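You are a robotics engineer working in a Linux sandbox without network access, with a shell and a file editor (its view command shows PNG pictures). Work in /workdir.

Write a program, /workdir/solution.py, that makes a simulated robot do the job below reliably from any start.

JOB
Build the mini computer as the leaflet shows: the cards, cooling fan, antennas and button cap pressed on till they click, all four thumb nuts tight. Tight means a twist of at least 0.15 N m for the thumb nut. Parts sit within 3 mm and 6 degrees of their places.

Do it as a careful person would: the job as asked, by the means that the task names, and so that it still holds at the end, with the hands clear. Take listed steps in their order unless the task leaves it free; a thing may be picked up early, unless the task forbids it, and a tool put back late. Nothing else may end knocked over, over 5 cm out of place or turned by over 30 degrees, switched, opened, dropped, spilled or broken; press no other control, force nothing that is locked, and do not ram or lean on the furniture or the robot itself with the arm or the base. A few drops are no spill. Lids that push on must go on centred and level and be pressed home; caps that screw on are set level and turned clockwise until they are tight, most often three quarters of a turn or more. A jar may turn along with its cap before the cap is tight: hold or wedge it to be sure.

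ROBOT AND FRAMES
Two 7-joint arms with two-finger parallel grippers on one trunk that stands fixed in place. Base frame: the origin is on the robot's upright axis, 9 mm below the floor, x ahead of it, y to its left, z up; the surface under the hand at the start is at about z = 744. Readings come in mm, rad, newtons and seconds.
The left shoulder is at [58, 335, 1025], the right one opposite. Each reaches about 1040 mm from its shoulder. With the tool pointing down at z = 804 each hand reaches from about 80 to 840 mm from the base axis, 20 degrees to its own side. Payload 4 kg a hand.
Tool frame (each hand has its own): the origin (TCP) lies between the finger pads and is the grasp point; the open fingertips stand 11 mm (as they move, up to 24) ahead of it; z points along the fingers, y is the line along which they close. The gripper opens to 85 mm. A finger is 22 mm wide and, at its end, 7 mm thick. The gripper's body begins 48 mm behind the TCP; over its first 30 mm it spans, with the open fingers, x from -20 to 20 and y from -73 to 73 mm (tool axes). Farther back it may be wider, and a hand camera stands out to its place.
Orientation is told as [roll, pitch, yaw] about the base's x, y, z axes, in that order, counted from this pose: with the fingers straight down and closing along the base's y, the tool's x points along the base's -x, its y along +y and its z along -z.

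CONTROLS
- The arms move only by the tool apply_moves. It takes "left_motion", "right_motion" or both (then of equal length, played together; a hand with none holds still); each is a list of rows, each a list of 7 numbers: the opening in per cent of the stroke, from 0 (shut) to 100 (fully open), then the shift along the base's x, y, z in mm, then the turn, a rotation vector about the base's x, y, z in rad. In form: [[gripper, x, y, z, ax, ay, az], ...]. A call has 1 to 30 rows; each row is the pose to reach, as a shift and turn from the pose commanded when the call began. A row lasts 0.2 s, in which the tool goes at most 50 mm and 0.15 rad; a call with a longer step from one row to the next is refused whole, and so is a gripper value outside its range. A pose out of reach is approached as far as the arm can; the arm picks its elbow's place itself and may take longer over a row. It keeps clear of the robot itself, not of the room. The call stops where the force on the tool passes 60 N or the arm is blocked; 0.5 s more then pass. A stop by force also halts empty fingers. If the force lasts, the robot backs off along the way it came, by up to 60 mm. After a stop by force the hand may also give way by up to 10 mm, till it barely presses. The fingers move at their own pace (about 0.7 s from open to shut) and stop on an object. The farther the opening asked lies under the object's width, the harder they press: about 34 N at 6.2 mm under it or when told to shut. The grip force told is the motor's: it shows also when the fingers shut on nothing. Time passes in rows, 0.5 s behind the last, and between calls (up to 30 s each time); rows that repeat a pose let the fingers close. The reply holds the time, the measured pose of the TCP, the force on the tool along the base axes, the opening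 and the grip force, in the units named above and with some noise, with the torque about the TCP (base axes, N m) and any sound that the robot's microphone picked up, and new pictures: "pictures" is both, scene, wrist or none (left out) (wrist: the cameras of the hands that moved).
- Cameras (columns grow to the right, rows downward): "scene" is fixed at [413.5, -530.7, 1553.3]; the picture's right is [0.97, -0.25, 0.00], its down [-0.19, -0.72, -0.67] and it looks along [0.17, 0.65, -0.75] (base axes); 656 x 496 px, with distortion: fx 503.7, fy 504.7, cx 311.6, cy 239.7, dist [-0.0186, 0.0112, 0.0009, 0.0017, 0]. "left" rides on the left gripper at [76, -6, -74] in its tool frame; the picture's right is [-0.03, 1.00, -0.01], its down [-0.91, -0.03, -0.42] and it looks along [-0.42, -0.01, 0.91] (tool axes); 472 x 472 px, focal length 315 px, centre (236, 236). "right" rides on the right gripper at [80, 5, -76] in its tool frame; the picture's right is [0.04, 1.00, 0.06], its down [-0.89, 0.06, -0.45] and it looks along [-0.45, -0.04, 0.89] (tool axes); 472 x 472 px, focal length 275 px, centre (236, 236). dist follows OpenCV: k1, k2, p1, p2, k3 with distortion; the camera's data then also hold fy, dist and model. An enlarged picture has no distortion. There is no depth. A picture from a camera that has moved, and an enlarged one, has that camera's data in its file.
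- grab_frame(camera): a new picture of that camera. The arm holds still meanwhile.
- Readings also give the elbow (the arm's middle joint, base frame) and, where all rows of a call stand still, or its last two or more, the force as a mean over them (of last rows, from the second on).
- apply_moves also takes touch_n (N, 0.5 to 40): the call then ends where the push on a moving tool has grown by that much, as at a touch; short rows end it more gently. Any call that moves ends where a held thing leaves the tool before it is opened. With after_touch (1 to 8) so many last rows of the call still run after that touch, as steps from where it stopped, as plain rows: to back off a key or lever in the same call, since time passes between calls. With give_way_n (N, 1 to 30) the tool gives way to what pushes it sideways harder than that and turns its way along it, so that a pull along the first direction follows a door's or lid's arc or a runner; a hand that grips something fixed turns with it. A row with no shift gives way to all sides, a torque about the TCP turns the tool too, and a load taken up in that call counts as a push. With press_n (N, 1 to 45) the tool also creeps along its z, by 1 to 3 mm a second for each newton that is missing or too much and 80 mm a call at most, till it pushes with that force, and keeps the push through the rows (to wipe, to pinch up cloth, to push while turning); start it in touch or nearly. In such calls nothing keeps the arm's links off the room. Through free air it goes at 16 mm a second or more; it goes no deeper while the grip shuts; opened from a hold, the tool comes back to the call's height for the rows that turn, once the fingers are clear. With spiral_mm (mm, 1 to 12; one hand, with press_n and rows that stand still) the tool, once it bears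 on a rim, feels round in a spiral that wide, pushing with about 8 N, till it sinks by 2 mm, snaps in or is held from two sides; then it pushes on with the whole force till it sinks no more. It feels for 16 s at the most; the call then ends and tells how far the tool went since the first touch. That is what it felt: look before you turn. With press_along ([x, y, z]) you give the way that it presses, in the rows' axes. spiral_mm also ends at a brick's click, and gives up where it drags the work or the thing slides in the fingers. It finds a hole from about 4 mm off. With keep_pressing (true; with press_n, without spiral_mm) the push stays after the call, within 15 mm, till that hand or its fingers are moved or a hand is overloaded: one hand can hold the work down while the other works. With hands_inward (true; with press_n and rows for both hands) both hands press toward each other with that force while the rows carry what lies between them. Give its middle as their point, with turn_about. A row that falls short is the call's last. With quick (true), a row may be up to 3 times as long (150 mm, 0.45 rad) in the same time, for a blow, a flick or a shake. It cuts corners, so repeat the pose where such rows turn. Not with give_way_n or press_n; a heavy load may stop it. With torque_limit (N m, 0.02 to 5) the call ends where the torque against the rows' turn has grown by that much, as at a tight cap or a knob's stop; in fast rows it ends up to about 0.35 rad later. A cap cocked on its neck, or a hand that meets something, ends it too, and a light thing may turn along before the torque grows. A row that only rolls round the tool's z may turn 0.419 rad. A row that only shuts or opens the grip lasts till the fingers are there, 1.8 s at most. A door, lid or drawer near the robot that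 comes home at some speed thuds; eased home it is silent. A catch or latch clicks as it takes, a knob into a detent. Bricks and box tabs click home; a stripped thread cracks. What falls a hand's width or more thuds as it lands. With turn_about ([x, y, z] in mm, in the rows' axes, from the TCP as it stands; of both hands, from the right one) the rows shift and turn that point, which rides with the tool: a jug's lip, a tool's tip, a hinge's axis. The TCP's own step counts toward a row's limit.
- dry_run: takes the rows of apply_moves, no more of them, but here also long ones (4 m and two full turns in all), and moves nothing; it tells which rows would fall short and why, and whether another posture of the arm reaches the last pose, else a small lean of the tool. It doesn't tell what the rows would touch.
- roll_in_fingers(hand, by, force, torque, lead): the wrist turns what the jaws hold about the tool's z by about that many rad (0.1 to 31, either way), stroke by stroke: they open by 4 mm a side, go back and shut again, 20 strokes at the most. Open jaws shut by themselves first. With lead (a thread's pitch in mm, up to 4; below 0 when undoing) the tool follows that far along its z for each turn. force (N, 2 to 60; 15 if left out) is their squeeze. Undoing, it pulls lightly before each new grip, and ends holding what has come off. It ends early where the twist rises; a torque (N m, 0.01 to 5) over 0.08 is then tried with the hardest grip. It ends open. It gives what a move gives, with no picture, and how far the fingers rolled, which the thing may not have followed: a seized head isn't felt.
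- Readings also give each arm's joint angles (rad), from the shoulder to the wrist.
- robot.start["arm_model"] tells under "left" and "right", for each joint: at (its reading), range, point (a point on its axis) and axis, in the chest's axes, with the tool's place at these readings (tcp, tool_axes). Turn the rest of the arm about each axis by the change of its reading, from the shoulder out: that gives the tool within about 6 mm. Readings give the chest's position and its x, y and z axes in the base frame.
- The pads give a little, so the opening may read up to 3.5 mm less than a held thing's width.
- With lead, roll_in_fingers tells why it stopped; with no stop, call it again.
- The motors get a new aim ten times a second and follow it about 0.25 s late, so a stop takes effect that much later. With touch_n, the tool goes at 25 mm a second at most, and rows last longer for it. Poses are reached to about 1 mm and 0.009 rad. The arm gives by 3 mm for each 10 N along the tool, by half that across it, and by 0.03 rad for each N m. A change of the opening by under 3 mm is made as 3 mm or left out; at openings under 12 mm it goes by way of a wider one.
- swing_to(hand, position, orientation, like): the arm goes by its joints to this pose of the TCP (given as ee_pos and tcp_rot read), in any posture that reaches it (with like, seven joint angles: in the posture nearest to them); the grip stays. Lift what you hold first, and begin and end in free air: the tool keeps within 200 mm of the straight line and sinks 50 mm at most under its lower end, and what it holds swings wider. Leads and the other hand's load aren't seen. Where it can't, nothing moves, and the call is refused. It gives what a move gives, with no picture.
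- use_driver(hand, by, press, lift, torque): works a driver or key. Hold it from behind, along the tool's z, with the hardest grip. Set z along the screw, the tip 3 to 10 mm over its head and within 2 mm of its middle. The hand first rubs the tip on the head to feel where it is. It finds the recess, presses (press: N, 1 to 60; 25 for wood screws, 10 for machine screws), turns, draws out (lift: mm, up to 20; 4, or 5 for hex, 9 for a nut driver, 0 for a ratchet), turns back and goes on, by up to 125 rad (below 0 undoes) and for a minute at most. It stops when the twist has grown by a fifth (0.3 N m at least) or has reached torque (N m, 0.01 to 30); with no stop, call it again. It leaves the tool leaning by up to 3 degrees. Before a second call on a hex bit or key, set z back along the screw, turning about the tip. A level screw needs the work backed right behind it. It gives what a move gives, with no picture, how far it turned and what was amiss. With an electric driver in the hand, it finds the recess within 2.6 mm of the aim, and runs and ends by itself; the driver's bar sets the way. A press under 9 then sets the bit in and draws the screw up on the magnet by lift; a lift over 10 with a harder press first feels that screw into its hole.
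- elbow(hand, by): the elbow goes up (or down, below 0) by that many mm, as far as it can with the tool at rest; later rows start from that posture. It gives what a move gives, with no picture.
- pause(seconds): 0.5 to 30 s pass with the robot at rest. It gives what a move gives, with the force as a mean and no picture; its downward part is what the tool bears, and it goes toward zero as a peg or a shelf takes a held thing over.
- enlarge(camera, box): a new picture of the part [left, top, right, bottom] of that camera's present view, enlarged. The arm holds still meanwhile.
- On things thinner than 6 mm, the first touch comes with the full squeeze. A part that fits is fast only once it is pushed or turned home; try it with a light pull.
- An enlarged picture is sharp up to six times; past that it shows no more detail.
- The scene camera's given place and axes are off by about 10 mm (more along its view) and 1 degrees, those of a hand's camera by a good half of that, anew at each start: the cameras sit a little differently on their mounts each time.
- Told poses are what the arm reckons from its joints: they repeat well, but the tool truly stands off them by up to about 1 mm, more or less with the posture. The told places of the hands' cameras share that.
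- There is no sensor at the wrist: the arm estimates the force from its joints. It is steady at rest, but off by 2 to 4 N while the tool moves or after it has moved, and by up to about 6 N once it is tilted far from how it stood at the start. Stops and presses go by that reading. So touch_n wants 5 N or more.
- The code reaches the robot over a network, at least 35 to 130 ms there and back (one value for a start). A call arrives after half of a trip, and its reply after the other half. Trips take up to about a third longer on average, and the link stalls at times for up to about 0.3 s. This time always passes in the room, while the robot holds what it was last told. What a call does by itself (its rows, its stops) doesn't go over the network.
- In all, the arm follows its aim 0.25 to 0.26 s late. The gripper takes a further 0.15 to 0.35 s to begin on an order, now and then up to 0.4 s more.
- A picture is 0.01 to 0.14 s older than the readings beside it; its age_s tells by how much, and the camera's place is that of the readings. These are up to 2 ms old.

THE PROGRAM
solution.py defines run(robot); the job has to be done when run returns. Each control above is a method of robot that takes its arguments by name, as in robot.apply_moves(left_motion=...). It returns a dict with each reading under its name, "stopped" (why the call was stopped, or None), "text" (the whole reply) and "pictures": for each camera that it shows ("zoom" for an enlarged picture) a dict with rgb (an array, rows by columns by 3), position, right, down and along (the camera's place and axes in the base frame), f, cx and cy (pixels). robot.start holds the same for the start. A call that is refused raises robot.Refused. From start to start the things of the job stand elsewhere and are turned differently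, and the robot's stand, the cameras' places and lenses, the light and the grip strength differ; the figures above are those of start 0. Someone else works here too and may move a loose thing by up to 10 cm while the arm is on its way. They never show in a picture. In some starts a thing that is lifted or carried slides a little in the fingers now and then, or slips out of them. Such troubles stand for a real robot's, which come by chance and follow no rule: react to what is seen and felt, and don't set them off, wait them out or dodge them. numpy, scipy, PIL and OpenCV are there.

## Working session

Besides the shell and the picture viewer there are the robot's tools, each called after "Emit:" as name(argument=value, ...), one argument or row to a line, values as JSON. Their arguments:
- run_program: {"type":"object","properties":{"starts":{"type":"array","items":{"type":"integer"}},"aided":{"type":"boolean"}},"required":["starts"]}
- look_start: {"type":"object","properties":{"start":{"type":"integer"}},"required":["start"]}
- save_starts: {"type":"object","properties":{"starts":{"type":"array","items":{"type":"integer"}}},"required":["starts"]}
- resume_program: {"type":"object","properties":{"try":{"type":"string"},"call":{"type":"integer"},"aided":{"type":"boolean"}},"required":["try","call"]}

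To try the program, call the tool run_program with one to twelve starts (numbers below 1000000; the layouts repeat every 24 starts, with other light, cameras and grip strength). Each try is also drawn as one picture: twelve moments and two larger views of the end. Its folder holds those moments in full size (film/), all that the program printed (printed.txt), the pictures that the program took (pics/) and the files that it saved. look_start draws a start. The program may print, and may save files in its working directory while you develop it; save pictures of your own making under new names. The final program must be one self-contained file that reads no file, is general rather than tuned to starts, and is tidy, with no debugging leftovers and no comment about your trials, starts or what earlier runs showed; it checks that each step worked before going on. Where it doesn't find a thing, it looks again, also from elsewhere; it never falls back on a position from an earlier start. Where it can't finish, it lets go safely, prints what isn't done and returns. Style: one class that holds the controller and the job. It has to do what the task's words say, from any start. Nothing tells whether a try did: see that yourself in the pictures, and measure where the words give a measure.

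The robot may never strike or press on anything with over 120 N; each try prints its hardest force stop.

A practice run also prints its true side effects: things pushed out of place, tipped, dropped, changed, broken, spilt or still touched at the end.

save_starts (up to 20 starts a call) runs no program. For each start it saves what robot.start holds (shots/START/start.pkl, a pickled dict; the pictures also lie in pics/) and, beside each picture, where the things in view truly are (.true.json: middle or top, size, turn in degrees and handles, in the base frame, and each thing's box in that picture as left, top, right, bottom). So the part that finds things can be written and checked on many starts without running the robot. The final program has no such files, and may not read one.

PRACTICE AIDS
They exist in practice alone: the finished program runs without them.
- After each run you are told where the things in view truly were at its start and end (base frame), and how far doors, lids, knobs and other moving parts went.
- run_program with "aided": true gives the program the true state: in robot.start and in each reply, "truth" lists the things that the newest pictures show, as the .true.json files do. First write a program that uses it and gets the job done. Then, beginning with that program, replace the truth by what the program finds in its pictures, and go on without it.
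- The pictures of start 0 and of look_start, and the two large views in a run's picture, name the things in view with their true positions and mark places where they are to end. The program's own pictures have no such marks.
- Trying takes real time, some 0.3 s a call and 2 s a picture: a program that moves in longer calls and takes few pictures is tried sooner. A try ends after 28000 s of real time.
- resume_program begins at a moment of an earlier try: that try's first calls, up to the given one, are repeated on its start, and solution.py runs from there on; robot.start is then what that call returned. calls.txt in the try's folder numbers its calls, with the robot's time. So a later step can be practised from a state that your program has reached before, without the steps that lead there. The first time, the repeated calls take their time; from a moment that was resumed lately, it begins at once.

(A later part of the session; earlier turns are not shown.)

```bash
cd /workdir && cat src/h_job.py
```

```text
    # ------------------------------------------------------------ the steps of the leaflet

    def built(self, *kinds):
        """The part of the computer so far that is of the first of these kinds."""
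        return next(part for kind in kinds for part in self.all(kind) if part.seat)

    def seats(self, step, on=None):
        on = on or self.built(step.on)
        poses = likenesses(on.kind, on.pose) if step is LEAFLET[0] else [on.pose]
        return [seat for pose in poses
                for seat in likenesses(step.kind, pose @ frame(step.place * self.scale, turn(step.yaw * Z)))]

    def suits(self, grasp, step):
        return grasp.tries > 0 and any(self.effort_at(seat, grasp, step.entry) < np.inf for seat in self.seats(step))

    def best_seat(self, hand, step):
        grasp, seats, now = self.held[hand], self.seats(step), self.carried(hand, self.tool(hand)).pose
        costs = [self.effort_at(seat, grasp, step.entry - 8) + 0.05 * norm(turn_of(seat @ inv(now))) for seat in seats]
        if min(costs) == np.inf:
            raise RuntimeError(f"the {step.kind} lies badly in the fingers")
        return seats[np.argmin(costs)]

    def topmost_plate(self):
        return self.built(*reversed(PLATES))

    def lookout(self, hand, seat, mark):
        """A pose near the seat from which the camera sees the mark and the topmost plate, past what the hand holds."""
        grasp, balls, plate = self.held[hand], self.balls(hand), self.topmost_plate()
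        over = moved(seat @ inv(grasp.in_hand), (self.table_z + 100 - seat[2, 3]) * Z)
        points, best = corners(posed(grasp.part, seat)), (np.inf, pulled_in(self.shoulder[hand], moved(over, 80 * Z)))
        ring = [turn(angle * Z) @ X * (20 + radius(grasp.part)) * far for angle in turns(8) for far in (1, 1.5)]
        for up, aside in product((0, 70), [0 * X, *ring]):
            tool = pulled_in(self.shoulder[hand], moved(over, up * Z + aside))
            if self.reaches(hand, tool):
                view, things = self.imagined(hand, tool), [*self.things, self.carried(hand, tool)]
                cost = sum(weight * doubt(view, seen, [other for other in things if other.pose is not seen.pose], points)
                           for weight, seen in ((1, mark), (0.3, plate))) * (1 + norm(up * Z + aside) / 300)
                if cost < best[0] and self.room(hand, tool, balls) > 10:
                    best = (cost, tool)
        self.log("lookout", best[0], (best[1] - over)[:3, 3])  #DEV
        return best[1]

    def locate_work(self, views, reach):
        """Measures where the computer stands, by its topmost plate; tells whether it is within that reach of its place."""
        plate = self.topmost_plate()
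        for far, step, swing in ((0, 1.5, 0), (12, 3, 0.1), (130, 8, 0.7)):
            if far <= reach:
                found = search(views, plate, far, step, swing, self.beside(plate))
                others = [posed(o, found.pose @ inv(plate.pose) @ o.pose) if o.seat else o for o in self.beside(plate)]
                seen = fit(views, found, (3, 3, 0, 0, 0, .03), 2.5, others)
                self.log("work", plate.kind, (seen.pose - plate.pose)[:2, 3], turn_of(seen.pose @ inv(plate.pose))[2] * 57.3, seen.score, seen.quality, len(seen.edge.found))  #DEV
                if seen.quality > 0.65:
                    change = seen.pose @ inv(plate.pose)
                    for part in self.things:
                        part.pose = change @ part.pose if part.seat else part.pose
                    return True
        return False

    def check_work(self, hand):
        """Makes sure where the computer stands, if enough of it is in the hand's view."""
        view, plate = self.picture(hand), self.topmost_plate()
        self.log("doubt", doubt(view, plate, self.beside(plate), corners(plate)))  #DEV
        if doubt(view, plate, self.beside(plate), corners(plate)) < 0.8 and not self.locate_work([view], 12):
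            if self.helping or not self.locate_work(self.look_round(middle(plate)), 130):
                raise RuntimeError("the computer can't be made out")
            raise RuntimeError("the computer isn't where it was")

    def sight_seat(self, hand, step):
        """Measures the seat, and the hold, from close by."""
        on = self.built(step.on)
        kind = "posts" if step.on == "base plate" and step is not LEAFLET[0] else on.kind
        seat = self.best_seat(hand, step)
        self.travel(hand, self.lookout(hand, seat, thing(kind, on.pose, on.scale)))
        self.check_hold(hand)
        self.check_work(hand)
        if kind in ("posts", "heat sink"):
            view = self.picture(hand, seat[:3, 3] + step.entry * Z, radius(self.held[hand].part) + 15)
            others = [*self.beside(on), self.carried(hand, view.tool)]
            seen = fit([view], thing(kind, on.pose, on.scale), (1, 1, 0, 0, 0, 0.01 * (step.kind in FOLDS)), 1.8, others)
            self.log("mark", kind, (seen.pose - on.pose)[:2, 3], turn_of(seen.pose @ inv(on.pose))[2] * 57.3, seen.quality, len(seen.edge.found))  #DEV
            if seen.quality > 0.5:
                on.pose = seen.pose
        return self.best_seat(hand, step)

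    def press_till_click(self, hand, clicks):
        for force in (22, 35, 41, 45):
            if self.clicks > clicks or self.press(hand, force, give_way_n=2):
                break
            self.log("press", force, self.tool(hand)[:3, 3], self.reading[hand + "_force"])  #DEV
        return self.clicks > clicks

    def feel_home(self, hand, tool, step):
        """Lowers the tool to the pose that seats the part, feeling round where it catches; tells whether it got there."""
        clicks, entry, last = self.clicks, step.entry * self.scale, not self.held[hand].tries
        if not self.feel(hand, moved(tool, (entry + 4) * Z), 3):
            self.feel(hand, moved(tool, -3 * Z), 2 + entry / 50)
        self.log("touch", (self.tool(hand) - tool)[:3, 3], self.reading[hand + "_force"])  #DEV
        for again in (False, True):
            if self.clicks == clicks and (again or (self.tool(hand) - tool)[2, 3] > np.clip(entry - 3, 2, 3)):
                self.press(hand, 10, spiral_mm=4.5 if last else 2.5)
                self.log("spiral", (self.tool(hand) - tool)[:3, 3], self.reading[hand + "_force"])  #DEV
            is_in = (self.tool(hand) - tool)[2, 3] < max(entry - 10, np.clip(entry - 3, 2, 3.5)) or self.clicks > clicks
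            if step.fixing != "click" or not (is_in or last):
                return is_in
            if self.press_till_click(hand, clicks):
                return True
        return False

    def insert(self, hand, step):
        """Puts the part in the hand on its seat and lets go of it there."""
        grasp, seat = self.held[hand], self.sight_seat(hand, step)
        part, tool = grasp.part, seat @ inv(grasp.in_hand)
        self.travel(hand, moved(tool, (step.entry * self.scale + 12) * Z))
        grasp.tries -= 1
        if not self.feel_home(hand, tool, step) or not is_width(self.width(hand), grasp.width):
            raise RuntimeError(f"the {part.kind} doesn't go into its seat")
        if step is LEAFLET[0]:  # the board settles which end of the base plate is which
            self.built(step.on).pose = seat @ frame(-step.place * self.scale)
        part.seat, part.grasp, part.fixed = step, grasp, step.fixing == "click"
        self.let_go(hand, moved(seat, -step.short * self.scale * (step.fixing != "thread") * Z))

    def fingertips_on(self, hand, point, axes):
        """Sets the shut fingers on a point from above."""
        self.grip(hand, 0)
        tool = touching(point, axes)
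        self.travel(hand, moved(tool, 14 * Z))
        if not self.feel(hand, moved(tool, -14 * Z)):
            raise RuntimeError("the fingertips found nothing to press on")
        self.log("fingertips", (self.tool(hand) - tool)[:3, 3], self.reading[hand + "_force"])  #DEV

    def look_at_seat(self, part):
        """How a part that has been put on its seat really lies.  If it isn't there at all, it counts as lost."""
        hand = part.grasp.hand
        views = self.close_ups(hand, part, part.pose @ inv(part.grasp.in_hand))
        if part.kind not in PLATES:
            self.check_work(hand)
        seen = measure(views, part, self.beside(part))
        seen.proud = (middle(seen) - middle(part))[2]
        self.log("seated", part.kind, middle(seen) - middle(part), slant(seen) * 57.3, seen.score, seen.quality, *measure.info)  #DEV
        if merit(seen) < 0.12 or norm((middle(seen) - middle(part))[:2]) > 6:
            self.lose(part)
            raise RuntimeError(f"the {part.kind} isn't on its seat")
        return seen

    def nudge(self, part, reach):
        """With the fingertips, presses a part till it clicks, or rubs it about lightly so that it sinks off a rim."""
        hand, clicks = part.grasp.hand, self.clicks
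        self.fingertips_on(hand, spot(part, crown(part.shape) * Z), (part.pose @ inv(part.grasp.in_hand))[:3, :3])
        if part.seat.fixing == "click":
            part.fixed = self.press_till_click(hand, clicks)
        else:
            here = moved(self.tool(hand), -1.2 * Z)
            self.follow(hand, [here, *(moved(here, turn(k * PI / 4 * Z) @ X * reach) for k in range(10)), here, here])
            self.log("rubbed", (self.tool(hand) - here)[:3, 3], self.reading[hand + "_force"])  #DEV
        self.rise(hand, 70, 20)

    def secure(self, part):
        """Makes sure that a part is down on its seat.  One that stays well above it is to be taken off again."""
        seen, clicking = self.look_at_seat(part), part.seat.fixing == "click"
        for reach in (1.8, 3.0) if part.seat.fixing else ():
            if seen.proud < 7 and not part.fixed and (clicking or seen.proud > 0.9):
                self.nudge(part, reach)
                seen = self.look_at_seat(part)
        if seen.proud > 3 and not part.fixed:
            part.seat, part.pose = None, seen.pose
        if seen.proud > (0.8 if clicking else 3) and not part.fixed:
            raise RuntimeError(f"the {part.kind} doesn't go home")

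    def bracings(self, nut):
        """Ways for one hand to turn a nut while the other holds the top plate down, each with the gap between them."""
        plate, shut = self.built("top plate"), hand_balls(0)
        sweep = np.array([(0, 0, -z, r) for z, r in ((0, 35), (50, 75), (95, 108), (150, 98), (210, 50), (260, 50))])
        grasps = {grasp.hand: grasp for grasp in reversed(self.grasps(nut, holds(nut, (0,))))}
        for grasp, point, tilt, side, yaw in product(grasps.values(), spot(plate, BRACING_POINTS), (0.45, 0.8),
                                                     (0, 0.7, 1.4), (-1.5, 0, 1.5)):
            hand = OTHER[grasp.hand]
            away = heading(self.shoulder[hand] - point) - HANDS[hand] * side
            tool = touching(point, tool_pose(point, away + yaw, turn(away * Z) @ Y * tilt)[:3, :3])
            if self.reaches(hand, moved(tool, 20 * Z), 1.3) and self.room(hand, moved(tool, 10 * Z), shut) > 8:
                turning = self.arm_balls(grasp.hand, nut.pose @ inv(grasp.in_hand), sweep)
                yield Record(grasp=grasp, point=point, axes=tool[:3, :3],
                             gap=min(gap_between(self.arm_balls(hand, tool, shut), turning), 70) - 10 * tilt - 4 * side)

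    def tighten(self, nut):
        """Turns a nut down its post until it is tight, while the other hand keeps the computer from turning along."""
        bracing = max(self.bracings(nut), key=lambda bracing: bracing.gap, default=None)
        if not bracing or bracing.gap < 0:
            raise RuntimeError("there is no room for both hands at the thumb nut")
        grasp, hand = bracing.grasp, bracing.grasp.hand
        self.log("brace", hand, bracing.gap, bracing.point, yaw_and_lean(frame(axes=bracing.axes)))  #DEV
        self.fingertips_on(OTHER[hand], bracing.point, bracing.axes)
        self.press(OTHER[hand], 14, keep_pressing=True)
        self.helping = OTHER[hand]
        self.reach_round(grasp)
        for _ in range(7):
            reply = self.call("roll_in_fingers", hand=hand, by=20.0, lead=1.0, torque=TIGHT)
            self.log("rolled", (self.tool(hand) @ grasp.in_hand - nut.pose)[:3, 3], self.reading[OTHER[hand] + "_force"])  #DEV
            if reply["stopped"]:
                break
        self.opening[hand] = self.width(hand)
        self.rise(hand, 60)
        self.dismiss_helper()
        nut.grasp, nut.pose[2, 3] = grasp, self.seats(nut.seat)[0][2, 3] - nut.seat.short * self.scale
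        seen = self.look_at_seat(nut)
        if seen.proud > 3:
            nut.pose = seen.pose
        if seen.proud > 3 or not any(word in (reply["stopped"] or "") for word in ("torque asked", "too hard")):
            raise RuntimeError("the thumb nut doesn't get tight")

    def dismiss_helper(self):
        """Takes one of two hands that have worked together away from the other."""
        hand = OTHER[self.helping] if self.held[self.helping] else self.helping
        self.helping = OTHER[hand]
        self.move(hand, self.tool(hand) @ frame(-40 * Z), pace=12)
        self.park(hand)
        self.helping = None

    def is_workable(self, base, spare):
        """Whether a hand can stand upright over each post of the base plate and turn there, with some way to spare."""
        points = spot(base, [(*post, 150) for post in POSTS]) + spare * X
        sweep = np.array([(*point + up * Z, 108) for point in points for up in (30, 100)])
        return clearance(sweep, self.all("leaflet") + self.all("walls")) > 0 and all(
            any(self.reaches(hand, tool_pose(point, PI)) for hand in HANDS) for point in points)

    def place_base(self):
        """The leaflet's first step: the base plate, drawn nearer if its posts are out of reach."""
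        for base in self.all("base plate"):
            if base.seat and self.is_workable(base, 12):
                return
            base.seat = None
        if self.holder():
            self.put_aside(self.holder())
        base = self.loose("base plate")[0]
        if not self.is_workable(base, 20):
            goals = (pose for poses in self.free_spots(base, base.pose[:3, :3], base.pose[:3, 3], 12) for pose in poses
                     if self.is_workable(posed(base, pose), 28))
            plan = next(filter(None, (self.plan(base, [goal]) for goal in goals)), None)
            if not plan:
                raise RuntimeError("there is no room for the base plate within reach")
            self.log("base move", (plan.goal - base.pose)[:3, 3], turn_of(plan.goal @ inv(base.pose)), plan.hand, plan.cost)  #DEV
            self.take(plan)
            self.set_down(plan.hand, plan.goal)
        views, base.seat = self.look_round(middle(base), count=2), True
        if not self.locate_work(views, 130):
            self.lose(base)
            raise RuntimeError("the base plate isn't where it was")

    def holder(self):
        return next((hand for hand in HANDS if self.held[hand]), None)

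    def choose(self, step):
        """The grasp that gets a part for the step to its seat, or else into the other hand, or else to lie better."""
        parts = self.loose(step.kind)
        plans = [plan for plan in (self.plan(part, self.seats(step), step.entry) for part in parts) if plan]
        if plans:
            return min(plans, key=cost_of)
        for part in sorted(parts, key=lambda part: len(part.balked)):
            grasps, near = self.grasps(part, [*holds(part, steps(1.2, 0.15)), *pinches(part)]), self.clearing(part)
            self.log("grasps", len(grasps))  #DEV
            for grasp in grasps:
                if self.meeting(grasp, step, near):
                    return grasp
            if place := self.resting_place(grasps, near):
                return place.grasp
        self.rake(parts[0])
        self.lose(parts[0])
        raise RuntimeError(f"neither hand can take the {step.kind}")

    def fetch(self, step):
        """Gets a part for the step into a hand, in a hold that suits its seat.  Returns that hand."""
        for _ in range(10):
            hand = self.holder()
            if not hand:
                grasp = self.choose(step)
                self.log("plan", grasp.hand, grasp.tries, grasp.cost, grasp.part.pose[:3, 3], *yaw_and_lean(grasp.part.pose @ inv(grasp.in_hand)), grasp.width)  #DEV
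                self.take(grasp)
            elif self.suits(self.held[hand], step):
                return hand
            elif taking := self.meeting(self.held[hand], step, self.clearing(None)):
                self.hand_over(taking)
            else:
                self.put_aside(hand)
        raise RuntimeError(f"no hand gets the {step.kind} to its seat")

    def carry_out(self, step):
        if sum(bool(part.seat) for part in self.things) < 2:
            self.place_base()
        if not any(part.seat is step for part in self.things):
            self.insert(self.fetch(step), step)
        part = next(part for part in self.things if part.seat is step)
        if step.fixing == "thread":
            self.snapshot("tighten")  #DEV
            self.tighten(part)
        elif not part.fixed:
            self.secure(part)
        part.fixed = True

    def to_do(self):
        return [step for step in LEAFLET if not any(part.seat is step and part.fixed for part in self.things)]

    def recover(self):
        """Notes what has slipped out of the hands and brings them into free air."""
        for hand, grasp in self.held.items():
            if grasp and not is_width(self.width(hand), grasp.width):
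                self.lose(self.carried(hand, self.tool(hand)))
                self.held[hand] = None
        for hand in HANDS:
            by = max(self.table_z + 170 - self.tool(hand)[2, 3], 45 * bool(self.helping))
            if hand != self.helping and by > 10:
                self.rise(hand, by)
        if self.helping:
            self.dismiss_helper()

    def insist(self, action, *arguments):
        """Does something, and again after tidying up if it goes wrong."""
        for attempt in range(ATTEMPTS):
            try:
                if attempt:
                    self.recover()
                    self.snapshot("again")  #DEV
                return action(*arguments)
            except RuntimeError as trouble:
                self.log("TROUBLE", trouble)  #DEV
                print(f"Setback: {trouble}.")
        raise RuntimeError(f"{ATTEMPTS} attempts have failed")

    def build(self):
        try:
            self.insist(self.survey)
            for _ in range(2 * len(LEAFLET)):
                for step in self.to_do()[:1]:
                    self.done = [s is step for s in LEAFLET].index(True); self.snapshot(step.kind)  #DEV
                    self.insist(self.carry_out, step)
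        except RuntimeError as trouble:
            print(f"Stopped: {trouble}.")
        undone = ", ".join(step.kind for step in self.to_do())
        print(f"Not done: {undone}." if undone else "The computer is built.")
        try:
            self.insist(self.withdraw)
        except RuntimeError:
            print("The hands stay where they are.")

    def withdraw(self):
        """Sets down what the hands still hold and takes them clear of the work."""
        self.recover()
        if self.holder():
            self.put_aside(self.holder())
        for hand in HANDS:
            self.park(hand)
```

```bash
cd /workdir && cat src/f_survey.py
```

```text
    # ------------------------------------------------------------ finding the things

    def picture_from(self, hand, eye, point, height=430):
        self.travel(hand, self.aimed(hand, np.r_[point[:2], self.table_z], np.r_[eye[:2], self.table_z + height], 0))
        return self.picture(hand)

    def overview(self):
        """Pictures of the whole table from high up.  The wall's side comes last, once the wall has been found."""
        views = [self.picture_from("right", eye, point) for eye, point in (
            ((490, -130), (470, -90)), ((690, -110), (790, -80)), ((690, -380), (770, -430)), ((500, -420), (480, -470)))]
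        views += [self.picture_from("left", eye, point) for eye, point in (
            ((490, 130), (470, 110)), ((690, 120), (790, 110)))]
        if not self.table:
            self.find_room(views)
        for x, ahead in ((690, 90), (500, -20)):
            y = min(spot(self.table, (0, 600, 0))[1] - 210, 500)
            views.append(self.picture_from("left", (x, y), (x + ahead, y + 40)))
        y = np.clip(spot(self.table, (-300, 600, 0))[1] - 170, 330, 560)
        self.rest["left"] = tool_pose((470 - 0.21 * y, y, 1040), PI + (y - 330) / 460)
        for view in views:
            view.blockers, view.cache = view.blockers + self.all("leaflet"), {}
        return views

    def find_room(self, views):
        """The table, the walls at its back and left, and the leaflet's stand."""
        table = thing("table", frame((640, 0, self.table_z)), 1.0)
        self.table = search(views, table, 440, 20, 0.6, axes=np.diag([0.35, 1, 1]))
        leaflet = thing("leaflet", self.table.pose @ frame((200, 0, 0), turn(-PI / 3 * Y)), 1.0)
        self.things += [thing("walls", self.table.pose, 1.0), search(views, leaflet, 400, 16, 0.3)]

    def calibrate(self, views):
        """Finds the three plates and looks at them from all round, to learn the cameras' errors and the table's height."""
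        self.take_stock(PLATES, views, lambda part: merit(part) + max(merit(sighting(view, part)) for view in views))
        plates = [part for part in self.things if part.kind in PLATES]
        if len(plates) < 2:
            raise RuntimeError("the plates can't be found")
        for hand, side in HANDS.items():
            point = min((plate.pose[:3, 3] for plate in plates), key=lambda p: norm(p[:2] - (500, 200 * side)))
            for number, yaw in enumerate((-1.9, -1.9, -0.7, -0.7, 0.7, 0.7, 1.9, 1.9)):
                for angle in PI * number + 0.9 * (number // 2) + np.array([0, 0.7, -0.7, 1.4, -1.4]):
                    eye = point + turn(angle * Z) @ (150, 0, 220 + 90 * (number % 3 == 0))
                    tool = self.aimed(hand, point, eye, yaw)
                    if tool[2, 3] > self.table_z + 125 and self.is_lookout(hand, tool):
                        self.travel(hand, tool)
                        views.append(self.picture(hand, point, 110))
                        break
        for _ in range(3):
            agreeing = adjust(views, plates, self.correction)
        self.table_z, self.scale = plates[0].pose[2, 3], plates[0].scale
        self.things = [other for other in self.things if other.kind not in PLATES]
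        self.log("calibration", agreeing, adjust.info, len(views), [(c[:3, 3], 1000 * turn_of(c)) for c in self.correction.values()], self.table_z, self.scale * 100)  #DEV
        if agreeing < 5:
            raise RuntimeError("the pictures of the plates don't agree")

    def size_up_leaflet(self, views):
        views, leaflet = [posed(view, view.pose, blockers=view.blockers[:1], cache={}) for view in views], self.all("leaflet")[0]
        pose = moved(leaflet.pose, (self.table_z + 4 - leaflet.pose[2, 3]) * Z)
        seen = max((fit(views, search(views, posed(leaflet, pose, scale=1 + more), 30, 5, 0.05), (5, 5, 1, 0, 0, .02), 4)
                    for more in steps(0.05, 0.01)), key=merit)
        self.log("leaflet", (seen.pose - leaflet.pose)[:3, 3], seen.scale, seen.score, seen.quality)  #DEV
        leaflet.pose, leaflet.scale = seen.pose, seen.scale

    def take_stock(self, kinds, views, rating=merit):
        """Notes the standing things of some kinds.  Where they look alike, the best match gets the place."""
        found = [part for kind in kinds for part in self.find(kind, views)]
        self.log("stock", *[f"{p.kind[:4]} {rating(p):.2f}" for p in sorted(found, key=rating, reverse=True)[:sum(STOCK[k] for k in kinds) + 3]])  #DEV
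        for part in sorted(found, key=rating, reverse=True):
            if self.missing(part.kind) and self.is_free(part, []) and rating(part) > 0.05:
                self.things.append(part)

    def missing(self, kind):
        return STOCK[kind] - len(self.all(kind))

    def is_lookout(self, hand, tool):
        return self.reaches(hand, tool) and self.room(hand, tool, self.balls(hand)) > 30 and self.route(hand, tool)

    def ground(self, point):
        """The height of what a thing at that point would stand on: the tray, or else the table."""
        trays = [tray for tray in self.all("tray") if distances(tray, [(*point[:2], self.table_z + 4)]) < 0]
        return self.table_z + TRAY_HEIGHT * self.scale * bool(trays)

    def all(self, kind):
        return [other for other in self.things if other.kind == kind]

    def standing(self, kind, point, yaw=0.0):
        z = self.ground(point) if kind != "tray" else self.table_z
        z += (z - self.table_z) * (kind == "processor")  # on the tray it has a stand as high as the tray is thick
        return thing(kind, frame((*point[:2], z), turn(yaw * Z)), self.scale)

    def find(self, kind, views):
        """What may be standing things of a kind: in the tray's holders if it is kept there, else anywhere on the table."""
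        step = float(np.clip(norm(SHAPES[kind].high[:2]) / 11, 2.5, 10))
        swing, peaks, found = PI / FOLDS.get(kind, np.inf), [], []
        if kind in ON_TRAY and self.all("tray"):
            reach, places = 3 * step, [at(pose, np.multiply((x, y, 0), self.scale)) for x, y, *_ in TRAY_HOLDERS
                                       for pose in likenesses("tray", self.all("tray")[0].pose)]
        else:
            reach, places = 24 * step, tiles(self.table, 40 * step)
        for place in places:
            peaks += matches(views, self.standing(kind, place), reach, step, swing, count=3)
        for peak in sorted(peaks, key=lambda peak: -peak.score)[:60]:
            if len(found) < 2 * STOCK[kind] + 4 and peak.score > 0.1 and self.is_free(peak, found):
                ways = [self.standing(kind, peak.pose[:3, 3], heading(peak.pose[:3, 0]) + angle)
                        for angle in turns(4)[:4 // FOLDS.get(kind, 4)]]
                ways = [search(views, way, 2.5 * step, step / 2, min(swing, 2 * step / radius(way)), self.things) for way in ways]
                found.append(max((fit(views, way, (3, 3, 0, 0, 0, 0.05 * (swing > 0)), 3, self.things) for way in ways), key=merit))
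                found[-1].score *= plainness(views, found[-1], self.things)
        return found

    def find_fallen(self, kind, views, places, reach, tilts):
        """Unknown things of a kind near the places, on whatever face and on whatever they lie, the likeliest first."""
        model = thing(kind, np.eye(4), self.scale)
        step, peaks = float(np.clip(radius(model) / 9, 3, 10)), []
        most = 0.2 if kind in PLATES else PI / 2 if kind in ENDS_ALIKE else PI
        for place, tilt, view in product(places, [tilt for tilt in tilts if -most < tilt <= most], views):
            part = posed(model, frame(axes=turn(tilt * Y)))
            part.pose = moved(part.pose, (*place[:2], self.table_z + 8 + np.ptp(corners(part)[:, 2]) / 2) - middle(part))
            if in_picture(view, project(view, middle(part))[0], -30):
                swing = PI / (2 if tilt % PI else FOLDS.get(kind, np.inf))
                peaks += [at_best_depth([view, *(v for v in views if v is not view)], peak, np.arange(-12, 85, step))
                          for peak in matches([view], part, reach, step, swing, count=3) if peak.score > 0.15]
        found = []
        for peak in sorted(peaks, key=lambda peak: -peak.score):
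            if len(found) < 12 and not any(apart(peak, p.peak) < 2 * step for p in found) and self.support(peak, 8):
                part = fit_freely(views, peak, step, 0.5 * (kind not in PLATES), self.things)
                found.append(posed(part, righted(part), peak=peak, score=part.score * self.support(part, 3.5)))
        found = sorted((part for part in found if part.score), key=merit, reverse=True)
        self.log(kind, [(middle(p).round().tolist(), round(slant(p) * 57.3), round(p.score, 2), round(p.quality, 2)) for p in found[:4]])  #DEV
        return found

    def support(self, part, error):
        """How well a part could lie at its pose: 0 if it floats or sticks in something, 1 if it can't even topple."""
        points = np.r_[[middle(part)], part_balls(part)[:, :3]]
        gaps = np.min([points[:, 2] - self.table_z, *(distances(other, points) for other in self.things)], 0)
        if abs(gaps.min()) > error or gaps[0] < 0:
            return 0.0
        feet = (points - points[0])[gaps < max(gaps.min(), 0) + error]
        return 1.0 if (feet @ (turn(np.outer(turns(12), Z)) @ X).T).max(0).min() > -error else 0.6

    def on_table(self, points, margin):
        return (abs(at(inv(self.table.pose), points)[..., :2]) < self.table.shape.high[:2] - margin).all()

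    def is_free(self, part, more):
        """Whether the part's place is on the table and not taken by something else."""
        foot = part.pose[:3, 3]
        column = np.array([(*foot[:2], self.table_z + z, 0) for z in (1, 10, 20)])
        others = [other for other in [*self.things, *more] if other.kind != "tray"]
        return self.on_table(foot, 10) and clearance(column, others) > 5

    def beside(self, part):
        return [other for other in self.things if other is not part]

    def lose(self, part):
        self.things = self.beside(part)
        self.lost.append(part)

    def look_round(self, point, half=None, count=3):
        """Pictures from several sides: of the table round a point, or close-ups that show `half` mm round it."""
        hand = min(HANDS, key=lambda hand: norm(point - self.shoulder[hand]) + 200 * bool(self.held[hand]))
        views, heights = [], (point[2] + 200, point[2] + 280) if half else (self.table_z + 340, self.table_z + 420)
        if not self.held[hand]:
            self.grip(hand, WIDE_OPEN)
        for height, angle in product(heights, (1.6, -1.6, 0, PI, 0.8, -0.8, 2.4, -2.4)):
            eye = point * (1, 1, 0) + turn((heading(self.shoulder[hand] - point) + angle) * Z) @ (115, 0, height)
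            tool = self.aimed(hand, point, eye, 0)
            is_new = all(norm((self.imagined(hand, tool).pose - view.pose)[:2, 3]) > 60 for view in views)
            if len(views) < count and is_new and self.is_lookout(hand, tool):
                self.travel(hand, tool)
                views.append(self.picture(hand, point if half else None, half))
        if not views:
            raise RuntimeError("no camera gets a view of the place")
        return views

    def review(self, views):
        """Notes which of the loose things that the pictures should show well are no longer there."""
        for part in [part for part in self.things if part.kind in HOLDS and not part.seat]:
            others = self.beside(part)
            showing = [view for view in views if in_picture(view, project(view, corners(part))[0], 10).all()
                       and hidden(view, corners(part), [*view.blockers, *others]).mean() < 0.6]
            if len(showing) > 1 and fit(showing, part, (2, 2, 0, 0, 0, .03), 3, others).quality < 0.3:
                self.log("gone", part.kind, middle(part))  #DEV
                self.lose(part)

    def hunt(self, kind, views, area):
        """Looks closely at whatever in an area may be a missing thing of that kind, until one of them is."""
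        reach = 16 * np.clip(radius(thing(kind, None, self.scale)) / 9, 3, 10)
        places, tried, found = tiles(area, 1.9 * reach), [], []
        for guess in self.find_fallen(kind, views, places, reach, steps(PI, PI if kind == "processor" else PI / 2)):
            if len(tried) < 3 and all(norm(middle(guess) - place) > 20 for place in tried) \
                    and not any(merit(part) > 0.35 for part in found):
                tried.append(middle(guess))
                close = self.look_round(middle(guess), radius(guess) + 30)
                found += self.find_fallen(kind, close, tried[-1:], 25, steps(PI, PI / 8))
        self.things += sorted((part for part in found if merit(part) > 0.23), key=merit)[-1:]

    def loose(self, kind):
        """The parts of a kind that are still to be built in, after a search for what has been moved or has slipped."""
        while self.lost:
            part = self.lost.pop(0)
            if self.missing(part.kind):
                point = np.r_[middle(part)[:2], self.table_z]
                views = self.look_round(point)
                self.review(views)
                self.hunt(part.kind, views, thing("surroundings", frame(point), 1.0))
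        if all(part.seat for part in self.all(kind)):
            self.hunt(kind, self.overview(), self.table)
        parts = [part for part in self.all(kind) if not part.seat]
        if not parts:
            raise RuntimeError(f"the {kind} can't be found")
        return parts

    def survey(self):
        if self.table and self.things[2:] and getattr(self, "resumed", 0): return  #DEV
        self.things, self.table = [], None
        views = self.overview()
        self.calibrate(list(views))
        self.size_up_leaflet(views)
        for kinds in (PLATES, ["tray"], ["heat sink"], ["cooling fan"], ["memory stick"]):
            self.take_stock(kinds, views)
        for tray in self.all("tray"):  # the memory sticks tell its two ends apart
            if sum(at(inv(tray.pose), middle(part))[0] for part in self.all("memory stick")) > 0:
                tray.pose = moved(tray.pose, twist=PI * Z)
        for kinds in (["network card"], ["storage card"], ["processor"], ["spacer", "antenna"], ["thumb nut"], ["button cap"]):
            self.take_stock(kinds, views)
```

```bash
cd /workdir && cat src/g_handle.py
```

```text
    # ------------------------------------------------------------ planning holds

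    def effort(self, hand, tool, opening, part, approach=30):
        """How awkward it is to have the open fingers round the part at that pose; infinite if it can't be done."""
        shoulder = self.shoulder[hand]
        if not self.reaches(hand, tool) or posture(shoulder, moved(tool, approach * Z)).stretch > STRETCH:
            return np.inf
        balls = hand_balls(opening)
        if self.room(hand, tool, balls, part) < -0.3 or tool[2, 2] > -0.9 and self.room(hand, moved(tool, 150 * Z), balls) < 5:
            return np.inf
        gap, arm = self.room(hand, moved(tool, -6 * way_in(tool)), balls, part), posture(shoulder, tool)
        return 0.03 * max(0, 7 - gap) ** 2 + 0.01 * arm.roll ** 4 + 0.3 * arm.swing ** 2 + (arm.stretch / 800) ** 12

    def effort_at(self, goal, grasp, entry=0):
        tool = moved(goal @ inv(grasp.in_hand), 1.5 * Z)
        return self.effort(grasp.hand, tool, grasp.width + RELEASE, grasp.part, max(30, entry + 14))

    def grasps(self, part, ways):
        """Those of the ways to hold a part that a hand can get at, the easiest first."""
        found = []
        for way, hand in product(ways, HANDS):
            cost = way.cost + self.effort(hand, way.tool, way.width + SLACK, part)
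            cost += 2 * sum(abs(way.tool[:3, 1] @ closing) > 0.85 for closing in part.balked)
            if cost < np.inf and clearance(placed_balls(way.tool, hand_balls(way.width + 6)), [part]) > 0.3:
                found.append(Record(part=part, hand=hand, in_hand=inv(way.tool) @ part.pose, width=way.width,
                                    tries=way.tries, cost=cost))
        return sorted(found, key=cost_of)

    def plan(self, part, goals, entry=0):
        """The easiest grasp that carries a part to one of the goals, or None."""
        best = Record(cost=np.inf)
        for tilt in (0, 0.15, 0.3, 0.45, 0.6):
            if 3 * tilt ** 2 > best.cost:
                break
            for grasp, goal in product(self.grasps(part, holds(part, {tilt, -tilt})), goals):
                if grasp.cost < best.cost - 0.1:
                    cost = grasp.cost + self.effort_at(goal, grasp, entry)
                    best = min(best, Record(**{**vars(grasp), "cost": cost, "goal": goal}), key=cost_of)
        return best if best.cost < np.inf else None

    def clearing(self, part):
        """The roomiest place on the table within easy reach of both hands."""
        places = [np.array([520 + x, y, self.table_z]) for x, y in product(steps(140, 20), steps(240, 20))]
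        return max((place for place in places if self.on_table(place, 70)), key=lambda place:
                   clearance(np.array([(*place, 0)]), self.beside(part), 150) - norm(place[:2] - (520, 0)) / 7)

    def free_spots(self, part, axes, near, gap):
        """Poses in which a part could rest on the bare table with a gap round it, place by place from a point on."""
        resting = posed(part, frame(axes=axes))
        resting.pose[:3, 3] = -np.r_[middle(resting)[:2], part_balls(resting)[:, 2].min()]
        balls, others = part_balls(resting), self.beside(part)
        for shift in sorted(product(steps(300, 20), repeat=2), key=norm):
            place = np.r_[near[:2] + shift, self.table_z]
            if self.on_table(place, 40) and clearance(np.array([(*place, 0)]), others) > gap:
                frames = [frame(place, turn(angle * Z)) for angle in sorted(wrap(turns(24)), key=abs)]
                yield [there @ resting.pose for there in frames if self.on_table(at(there, balls[:, :3]), 15)
                       and clearance(placed_balls(there, balls), others, gap) >= gap]

    def lies_awkwardly(self, part, pose):
        """Whether a part would lie on its side so that no hand can lean in over its top to stand it up."""
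        tool = tool_pose(pose[:3, 3] + 30 * Z, heading(pose[:3, 2]) + PI, 0.6 * np.cross(Z, pose[:3, 2]))
        return abs(pose[2, 2]) < 0.5 and all(self.effort(hand, tool, 30, part) == np.inf for hand in HANDS)

    def resting_place(self, grasps, near):
        """The best grasp and pose for setting a part on the table, or None."""
        for option in sorted((option for grasp in grasps for option in attitudes(grasp)), key=cost_of)[:30]:
            grasp, best = option.grasp, Record(cost=np.inf)
            for poses in islice(filter(None, self.free_spots(grasp.part, option.axes, near, 22)), 0, 100, 12):
                for pose in poses:
                    cost = self.effort_at(moved(pose, Z), grasp) + 9 * self.lies_awkwardly(grasp.part, pose)
                    if cost < best.cost and (not self.holder() or self.route(grasp.hand, moved(pose @ inv(grasp.in_hand), 25 * Z))):
                        best = Record(grasp=grasp, pose=pose, cost=cost)
                if best.cost < 9:
                    break
            if best.cost < np.inf:
                return best
        return None

    def meeting(self, grasp, step, near):
        """Where, and by which grasp, the other hand can take a pinched flat part over; None if it can't."""
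        giving, taker = inv(grasp.in_hand), OTHER[grasp.hand]
        for way in holds(posed(grasp.part, np.eye(4)), (0, 0.3, -0.3, 0.6, -0.6) if step.kind in ON_TRAY and grasp.tries > -3 else ()):
            hands = [(grasp.hand, giving, hand_balls(grasp.width)), (taker, way.tool, hand_balls(way.width + SLACK))]
            gaps = [gap_between(*(placed_balls(tool, balls[balls[:, 2] < z]) for _, tool, balls in hands)) for z in (30, -45)]
            taking = Record(part=grasp.part, hand=taker, in_hand=inv(way.tool), width=way.width, tries=way.tries, cost=0)
            if gaps[0] < 5 or gaps[1] < 18 or giving[:3, 2] @ way.tool[:3, 2] < -0.95 or not self.suits(taking, step):
                continue
            down, across = unit(giving[:3, 2] + way.tool[:3, 2]), unit(giving[:3, 2] - way.tool[:3, 2])
            for (share, height), yaw in product(((1, 70), (0.4, 150), (0, 150)), (0, 0.5, -0.5)):
                side, place = turn(yaw * Z) @ Y * HANDS[taker], share * near + (1 - share) * np.array([500, 0, near[2]])
                taking.pose = frame(place + height * Z, np.c_[-Z, side, np.cross(-Z, side)] @ [down, across, np.cross(down, across)])
                if all(self.reaches(hand, taking.pose @ tool @ frame(-back * Z), 1.6)
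                       and self.room(hand, taking.pose @ tool, balls, grasp.part) > 25
                       for (hand, tool, balls), back in product(hands, (0, 70))):
                    taking.gaps = gaps  #DEV
                    return taking
        return None

    # ------------------------------------------------------------ handling parts

    def rise(self, hand, by, pace=12):
        """Lifts the hand by the steepest way that leads out from round a thing."""
        tool = self.tool(hand)
        self.move(hand, pulled_in(self.shoulder[hand], moved(tool, -max(by, 0) * way_in(tool))), pace=pace)

    def close_ups(self, hand, part, tool):
        """Two pictures of a part, from either side of the way by which the tool comes to it."""
        views, balls = [], np.r_[hand_balls(0), hand_balls(WIDE_OPEN)]
        for side in (50, -50):
            pose = pulled_in(self.shoulder[hand], tool @ frame((-15, side, -60)))
            for _ in range(12):
                if self.room(hand, pose, balls) < 12:
                    options = [moved(pose, 12 * Z + shift * pose[:3, 1]) for shift in (0, -side / 4)]
                    pose = max((pulled_in(self.shoulder[hand], option) for option in options),
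                               key=lambda option: round(self.room(hand, option, balls) / 4))
            self.travel(hand, pose)
            views.append(self.picture(hand, middle(part), radius(part) + 25))
        return views

    def reach_round(self, grasp):
        """Measures where a part is and lowers the open fingers round it."""
        part, hand = grasp.part, grasp.hand
        seen = measure(self.close_ups(hand, part, part.pose @ inv(grasp.in_hand)), part, self.beside(part))
        self.log("look", part.kind, middle(seen) - middle(part), slant(seen) * 57.3, seen.score, seen.quality, *measure.info)  #DEV
        if merit(seen) < 0.15:
            self.lose(part)
            raise RuntimeError(f"the {part.kind} isn't where it was")
        part.pose = seen.pose
        tool = part.pose @ inv(grasp.in_hand)
        along, part.balked = way_in(tool), (*part.balked, tool[:3, 1])
        self.grip(hand, grasp.width + SLACK)
        self.travel(hand, pulled_in(self.shoulder[hand], moved(tool, (min((corners(part) - tool[:3, 3]) @ along) - 36) * along)))
        if not self.feel(hand, moved(tool, -6 * along), 5, along):
            self.feel(hand, tool, 2, along)
        if (tool - self.tool(hand))[:3, 3] @ along > 2:
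            raise RuntimeError(f"the fingers met something beside the {part.kind}")

    def take(self, grasp):
        """Picks a part up, or takes it out of the other hand."""
        part, hand = grasp.part, grasp.hand
        self.reach_round(grasp)
        self.grip(hand, 0)
        self.log("gripped", self.width(hand), grasp.width, self.reading[hand + "_finger_force"], (self.tool(hand) @ grasp.in_hand - part.pose)[:3, 3])  #DEV
        if not is_width(self.width(hand), grasp.width):
            self.grip(hand, max(self.width(hand), grasp.width) + SLACK)
            raise RuntimeError(f"the fingers missed the {part.kind}")
        grasp.in_hand = frame((inv(self.tool(hand)) @ part.pose - grasp.in_hand)[:3, 3] * (1, 0, 1)) @ grasp.in_hand
        self.held[hand], self.things, part.balked = grasp, self.beside(part), ()
        if self.held[OTHER[hand]]:
            self.release(OTHER[hand])
        on_work = clearance(part_balls(part), [other for other in self.things if other.seat]) < 3
        self.rise(hand, 75 if on_work else 25, 7)
        self.check_hold(hand)

    def check_hold(self, hand):
        """Measures how the part lies in the fingers, in which it may have slid down or swivelled."""
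        grasp, part = self.held[hand], self.carried(hand, self.tool(hand))
        view = self.picture(hand, middle(part), radius(part) + 18)
        if not is_width(self.width(hand), grasp.width):
            raise RuntimeError(f"the {part.kind} has slipped out")
        if part.kind == "base plate":
            return
        down, closing = way_in(view.tool), view.tool[:3, 1]
        axes = np.array([down, np.cross(closing, down), closing])
        seen = fit([view], part, (.1, 1.5, .5, .01, .01, .02) if part.kind in PLATES else (1, 0, .5, 0, 0, 0), 2, axes=axes)
        if grasp.width > 6:  # a card that is seen edge-on doesn't show how deep it sits
            slid = search([view], part, 12, 1.5, 0.3, axes=axes * [[1], [0.2], [1]])
            slid = fit([view], slid, (2, .1, .5, .02, .02, .05), 2, axes=axes)
            if slid.quality > max(seen.quality + 0.2, 0.6):
                self.log("SLID", apart(slid, part), seen.quality)  #DEV
                seen = slid
        self.log("hold", part.kind, axes @ (middle(seen) - middle(part)), (axes @ turn_of(seen.pose @ inv(part.pose)) * 57.3)[2], seen.quality, "w", self.width(hand))  #DEV
        if seen.quality > 0.45:
            grasp.in_hand = inv(view.tool) @ seen.pose

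    def release(self, hand):
        """Opens the fingers until they press on nothing.  Returns what they held."""
        grasp = self.held[hand]
        opening = max(grasp.width, self.width(hand) - 1) + RELEASE
        for wider in (0, 5, 10):
            self.grip(hand, opening + wider)
            if self.reading[hand + "_finger_force"] < 1.5:
                break
        self.held[hand] = None
        return grasp.part

    def let_go(self, hand, pose):
        """Lets go of a part that now rests at the pose, and lifts the fingers clear of it."""
        part = self.release(hand)
        part.pose = righted(posed(part, pose))
        self.things.append(part)
        self.rise(hand, max(top(part) + 40, self.table_z + 125) - self.tool(hand)[2, 3], 20)

    def set_down(self, hand, goal):
        """Rests what the hand holds on the table."""
        self.travel(hand, moved(goal @ inv(self.held[hand].in_hand), 25 * Z))
        self.check_hold(hand)
        self.feel(hand, moved(goal @ inv(self.held[hand].in_hand), -1 * Z), 3)
        self.let_go(hand, goal)

    def put_aside(self, hand):
        place = self.resting_place([self.held[hand]], self.clearing(None))
        if not place:
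            raise RuntimeError(f"there is no place to set the {self.held[hand].part.kind} down")
        self.log("aside", place.pose[:3, 3], place.pose[:3, 2], *yaw_and_lean(place.pose @ inv(place.grasp.in_hand)))  #DEV
        self.set_down(hand, place.pose)

    def hand_over(self, taking):
        """Shows a pinched part to the other hand, which takes it if it lies in the fingers as expected."""
        giver = OTHER[taking.hand]
        grasp = self.held[giver]
        self.log("hand over", taking.pose[:3, 3], taking.gaps)  #DEV
        grasp.tries -= 1
        self.travel(giver, taking.pose @ inv(grasp.in_hand))
        self.helping, tool, part = giver, self.tool(giver), self.carried(giver, self.tool(giver))
        views = self.close_ups(taking.hand, part, part.pose @ inv(taking.in_hand))
        views.append(self.picture(giver, middle(part), radius(part) + 18))
        seen = measure(views, search(views, part, 9, 3, 0.7, axes=tool[:3, [2, 0, 1]].T), [])
        self.log("shown", middle(seen) - middle(part), turn_of(seen.pose @ inv(part.pose)) * 57.3, seen.score, seen.quality)  #DEV
        if merit(seen) > 0.15:
            grasp.in_hand, taking.part.pose = inv(tool) @ seen.pose, seen.pose
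            if apart(seen, part) < 5:
                self.take(taking)
        self.dismiss_helper()

    def rake(self, part):
        """Draws a part that no hand can take to a roomier or nearer place, with the fingertips on top of it."""
        point, shut, others, options = np.r_[middle(part)[:2], top(part) - 3], hand_balls(0), self.beside(part), []
        inward = unit((self.clearing(part) - point) * (1, 1, 0))
        for hand, tilt, yaw, angle in product(HANDS, (0, 0.3, 0.6, 0.8, 0.9, 0.97), (0, 1.5, -1.5), steps(2.5, 0.5)):
            out, shift = heading(point - self.shoulder[hand]), turn(angle * Z) @ inward * (60 + 50 * tilt)
            tools = [touching(point + t * shift, tool_pose(point, out + PI + yaw, turn(out * Z) @ Y * tilt * (0.3 * t - 1))[:3, :3])
                     for t in np.linspace(0, 1, 5)]
            if all(self.reaches(hand, tool) and self.room(hand, tool, shut, part) > 0 for tool in tools):
                gaps = [clearance(part_balls(posed(part, moved(part.pose, t * shift + 9 * Z))), others, 15) for t in (0.3, 0.6, 1)]
                options.append(Record(hand=hand, tools=tools, cost=5 * tilt + 4 * abs(angle) - min(gaps) - gaps[-1]))
        if options:
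            best = min(options, key=cost_of)
            self.log("rake", best.hand, point, (best.tools[-1] - best.tools[0])[:3, 3], *yaw_and_lean(best.tools[0]))  #DEV
            hand, start, end = best.hand, best.tools[0], best.tools[-1]
            self.fingertips_on(hand, point, start[:3, :3])
            lower = (self.tool(hand) - start)[2, 3] * Z
            self.press(hand, 6, self.way(hand, [moved(end, lower)], 6), give_way_n=12)
            part.pose = moved(part.pose, (self.tool(hand) - start)[:3, 3] * (1, 1, 0))
            self.rise(hand, 90)
```

```bash
cd /workdir && cat dev/sim.py dev/dry.py dev/state.py dev/t1.py dev/t_hunt.py | cut -c1-220
```

```text
# kinematic stand-in for the robot: moves are perfect, no pictures
from state import *
class Kin(Fake):
    class Refused(Exception): pass
    def __init__(s,n):
        super().__init__(n); s.r={k:v for k,v in s.start.items() if k!='pictures'}; s.arm={h:arm_model(s.start,h) for h in HANDS}; s.n=0
    def pose(s,h): return frame(s.r[h+'_ee_pos'],Rotation.from_euler('xyz',s.r[h+'_tcp_rot']).as_matrix()@FINGERS_DOWN)
    def apply_moves(s,**a):
        for h in HANDS:
            if h+'_motion' in a:
                o=s.pose(h);P=[moved(o,r[1:4],r[4:]) for r in a[h+'_motion']]
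                for p,l in zip(P,[o]+P): assert norm((p-l)[:3,3])<50 and norm(turn_of(p@inv(l)))<.15
                Q=[moved(l,t*(p-l)[:3,3],t*turn_of(p@inv(l))) for p,l in zip(P,[o]+P) for t in (.5,1)]
                q,e=rehearse(s.arm[h],np.array(s.r[h+'_joint angles']),Q)
                s.r={**s.r,h+'_ee_pos':P[-1][:3,3],h+'_tcp_rot':Rotation.from_matrix(P[-1][:3,:3]@FINGERS_DOWN).as_euler('xyz'),h+'_joint angles':q[-1],h+'_elbow':e[-1],h+'_grip_width':a[h+'_motion'][-1][0]*.85}
        return {**s.r,'stopped':None,'text':''}
    def elbow(s,hand,by):
        q=np.array(s.r[hand+'_joint angles']);p=s.pose(hand);z=s.r[hand+'_elbow']
        for it in range(30):
            c=[rehearse(s.arm[hand],q+d*np.array([1,0,1,0,0,0,0]),[p]*3) for d in(.05,-.05)];c=max(c,key=lambda c:c[1][-1][2])
            if c[1][-1][2]<z[2]+.3: break
            q,z=c[0][-1],c[1][-1]
        s.r={**s.r,hand+'_joint angles':q,hand+'_elbow':z};s.n+=1
        return {**s.r,'stopped':None,'text':''}
ComputerBuilder.trace=lambda *a:0
ComputerBuilder.snapshot=lambda *a:0
if __name__=='__main__':
  for run in ['019_start9','019_start4','019_start11','019_start16','015_start21','015_start3','015_start2','015_start8','009_start1','009_start7','009_start10']:
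    V=views_of(run)[:8];b=ComputerBuilder(Kin(int(run.split('start')[1])));it=iter(V);got=[]
    b.log=lambda *a:print('  ',*a) if 'arm' in a[0] else 0
    b.picture=lambda h,*a:next(it,None) or got.append((h[0],np.round(b.reading[h+'_joint angles'][6],1)))
    adjust=lambda *a:0;adjust.info=0;import lib;lib.adjust=adjust
    b.take_stock=lambda v:0
    b.survey();print(run,' '.join(f'{h}{q}' for h,q in got),b.robot.n)
# whole-job dry run on the kinematic stand-in, vision stubbed
from sim import *
import lib
class Kin2(Kin):
    def apply_moves(s,**a):
        r=super().apply_moves(**a);b=s.b
        for h in HANDS:
            if b.opening[h]==0:
                g=b.held[h] or (b.taking if b.taking and b.taking.hand==h else None)
                if g: s.r[h+'_grip_width']=r[h+'_grip_width']=g.width
        if a.get("touch_n") and any(b.opening[h]==0 and not b.held[h] and h+"_motion" in a for h in HANDS): r["stopped"]="touch"
        if a.get('press_n',0)>20: r['text']='heard: snap'
        return r
    def roll_in_fingers(s,**a): return {**s.r,'stopped':'torque asked','text':''}
def dry(run,call=0,quiet=('plan','grasps','aside','hand over','TROUBLE','tight',"arm can't",'base move')):
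    b=state(run,call);b.robot=Kin2(int(run.split('start')[1]));b.robot.b=b;b.reading=b.robot.r;b.taking=None;b.resumed=1
    for t in b.things: t.fixed=False;t.balked=()
    for tray in b.all('tray'):
        if sum(at(inv(tray.pose),middle(p))[0] for p in b.things if p.kind in CARDS and not p.seat)>0: tray.pose=moved(tray.pose,twist=PI*Z)
    b.held={h:None for h in HANDS};b.opening={h:85 for h in HANDS}
    b.log=lambda *a:print('  ',*[np.round(x,2) if isinstance(x,(float,np.ndarray,list)) else x for x in a]) if str(a[0]).startswith(quiet) else 0
    def m(v,p,o): return posed(p,p.pose,score=1,quality=1)
    m.info=();lib.measure=m
    b.picture=lambda h,*a:Record(tool=b.tool(h),**vars(b.imagined(h,b.tool(h))));lib.fit=lambda v,p,*a,**k:posed(p,p.pose,quality=0,edge=Record(found=[]))
    b.check_hold=b.check_work=lambda h:0;b.locate_work=lambda *a:True
    take=b.take
    def t(g): b.taking=g;take(g);b.taking=None
    b.take=t
    for h in HANDS: b.move(h,b.rest[h]);b.call('elbow',hand=h,by=150)
    return b
if __name__=='__main__':
    for run in sys.argv[1:]:
        b=dry(run,0,('grasps','aside','hand over','TROUBLE','tight',"arm can't",'base move'));b.done=0;b.last=99;t0=time.time();b.build();print(run,time.time()-t0)
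from lib import *
class Fake:
    def __init__(s,n): s.start=pickle.load(open(f'/workdir/shots/{n%24}/start.pkl','rb'))
def state(run,call):
    b=ComputerBuilder(Fake(int(run.split('start')[1])));f=sorted(glob.glob(f'/workdir/runs/{run}/state_*.pkl'));f=[x for x in f if int(x[-8:-4])<=call][-1] if call else f[0]
    vars(b).update(pickle.load(open(f,'rb')))
    for t in b.things:
        t.shape=SHAPES[t.kind]
        if hasattr(t.seat,'kind'): t.seat=next(s for s in LEAFLET if s.kind==t.seat.kind and norm((s.place-t.seat.place)[:2])<1)
    b.log=lambda *a:print(*[str(x).replace('np.float64','') for x in a]);return b
from dry import *
b=dry('023_start4');V=views_of('023_start4')[:8]
L=b.all('leaflet')[0];L.pose=moved(L.pose,(-1.9,4.2,-3));L.scale=.98;b.log=lambda *a:print(*a) if a[0] in('grasps','aside','TROUBLE','tight way') or a[0]=='plan' and a[3]>1 else 0;b.build()
# replays the find_fallen calls of runs
from state import *
from multiprocessing import Pool
def jobs(run):
    V=views_of(run);last=-1
    for l in open(f'/workdir/runs/{run}/log.txt'):
        m=re.match(r'\[(\d+) v(\d+)\] (.*)',l);n=int(m[2]);k=[k for k in STOCK if m[3].startswith(k+' [')]
        if k and re.search(sys.argv[1],f'{k[0]} {n}'): yield run,int(m[1]),k[0],V[last+1:n+1] if n>last else V[n-2:n+1],n
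        if 'gone' not in l and 'tight' not in l and 'apply' not in l and 'short' not in l: last=n
def work(j):
    run,call,kind,vs,n=j;b=state(run,call);b.log=lambda *a:0;b.things=[thing(*t) for t in vs[-1].things];t0=time.time()
    close=abs(vs[0].f-b.focal[vs[0].hand])>1
    A=0;B=0
    for v in vs:
        d=unit(v.pose[:3,:3]@np.r_[(np.array([236,236 if close else 236-.15*v.f])-v.centre)/v.f,1]);P=np.eye(3)-np.outer(d,d);A=A+P;B=B+P@v.pose[:3,3]
    pt=np.linalg.solve(A+1e-4*np.outer(Z,Z),B+1e-4*Z*b.table_z)
    if close: F=b.find_fallen(kind,vs,[pt],25,steps(PI,PI/8))
    else:
        reach=16*np.clip(radius(thing(kind,None,b.scale))/9,3,10);F=b.find_fallen(kind,vs,tiles(b.table if len(vs)>4 else thing('surroundings',frame(pt),1.),1.9*reach),reach,steps(PI,PI if kind=='processor' else PI/2))
    T=[t for v in vs for t in v.truth or [] if t['name']==kind]
    s=f"{run[9:]} v{n} {kind[:6]} {'C' if close else 'W'}{len(vs)} {time.time()-t0:.0f}s "
    G=[]
    for p in F:
        if all(apart(p,q)>6 and (norm(middle(p)-middle(q))>3 or abs(slant(p)-slant(q))>.2) for q in G): G.append(p)
    for p in G[:3]:
        t=min(T,key=lambda t:norm(middle(p)-t['centre'])) if T else None
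        s+=f"| {merit(p):.2f} t{slant(p)*57.3:.0f}"+(f"/{t['tilt']:.0f} e{norm(middle(p)-t['centre']):.0f} " if t else ' ')
    return s
J=[j for r in sys.argv[2:] for j in jobs(r)]
for s in Pool(2).imap(work,J): print(s)
```

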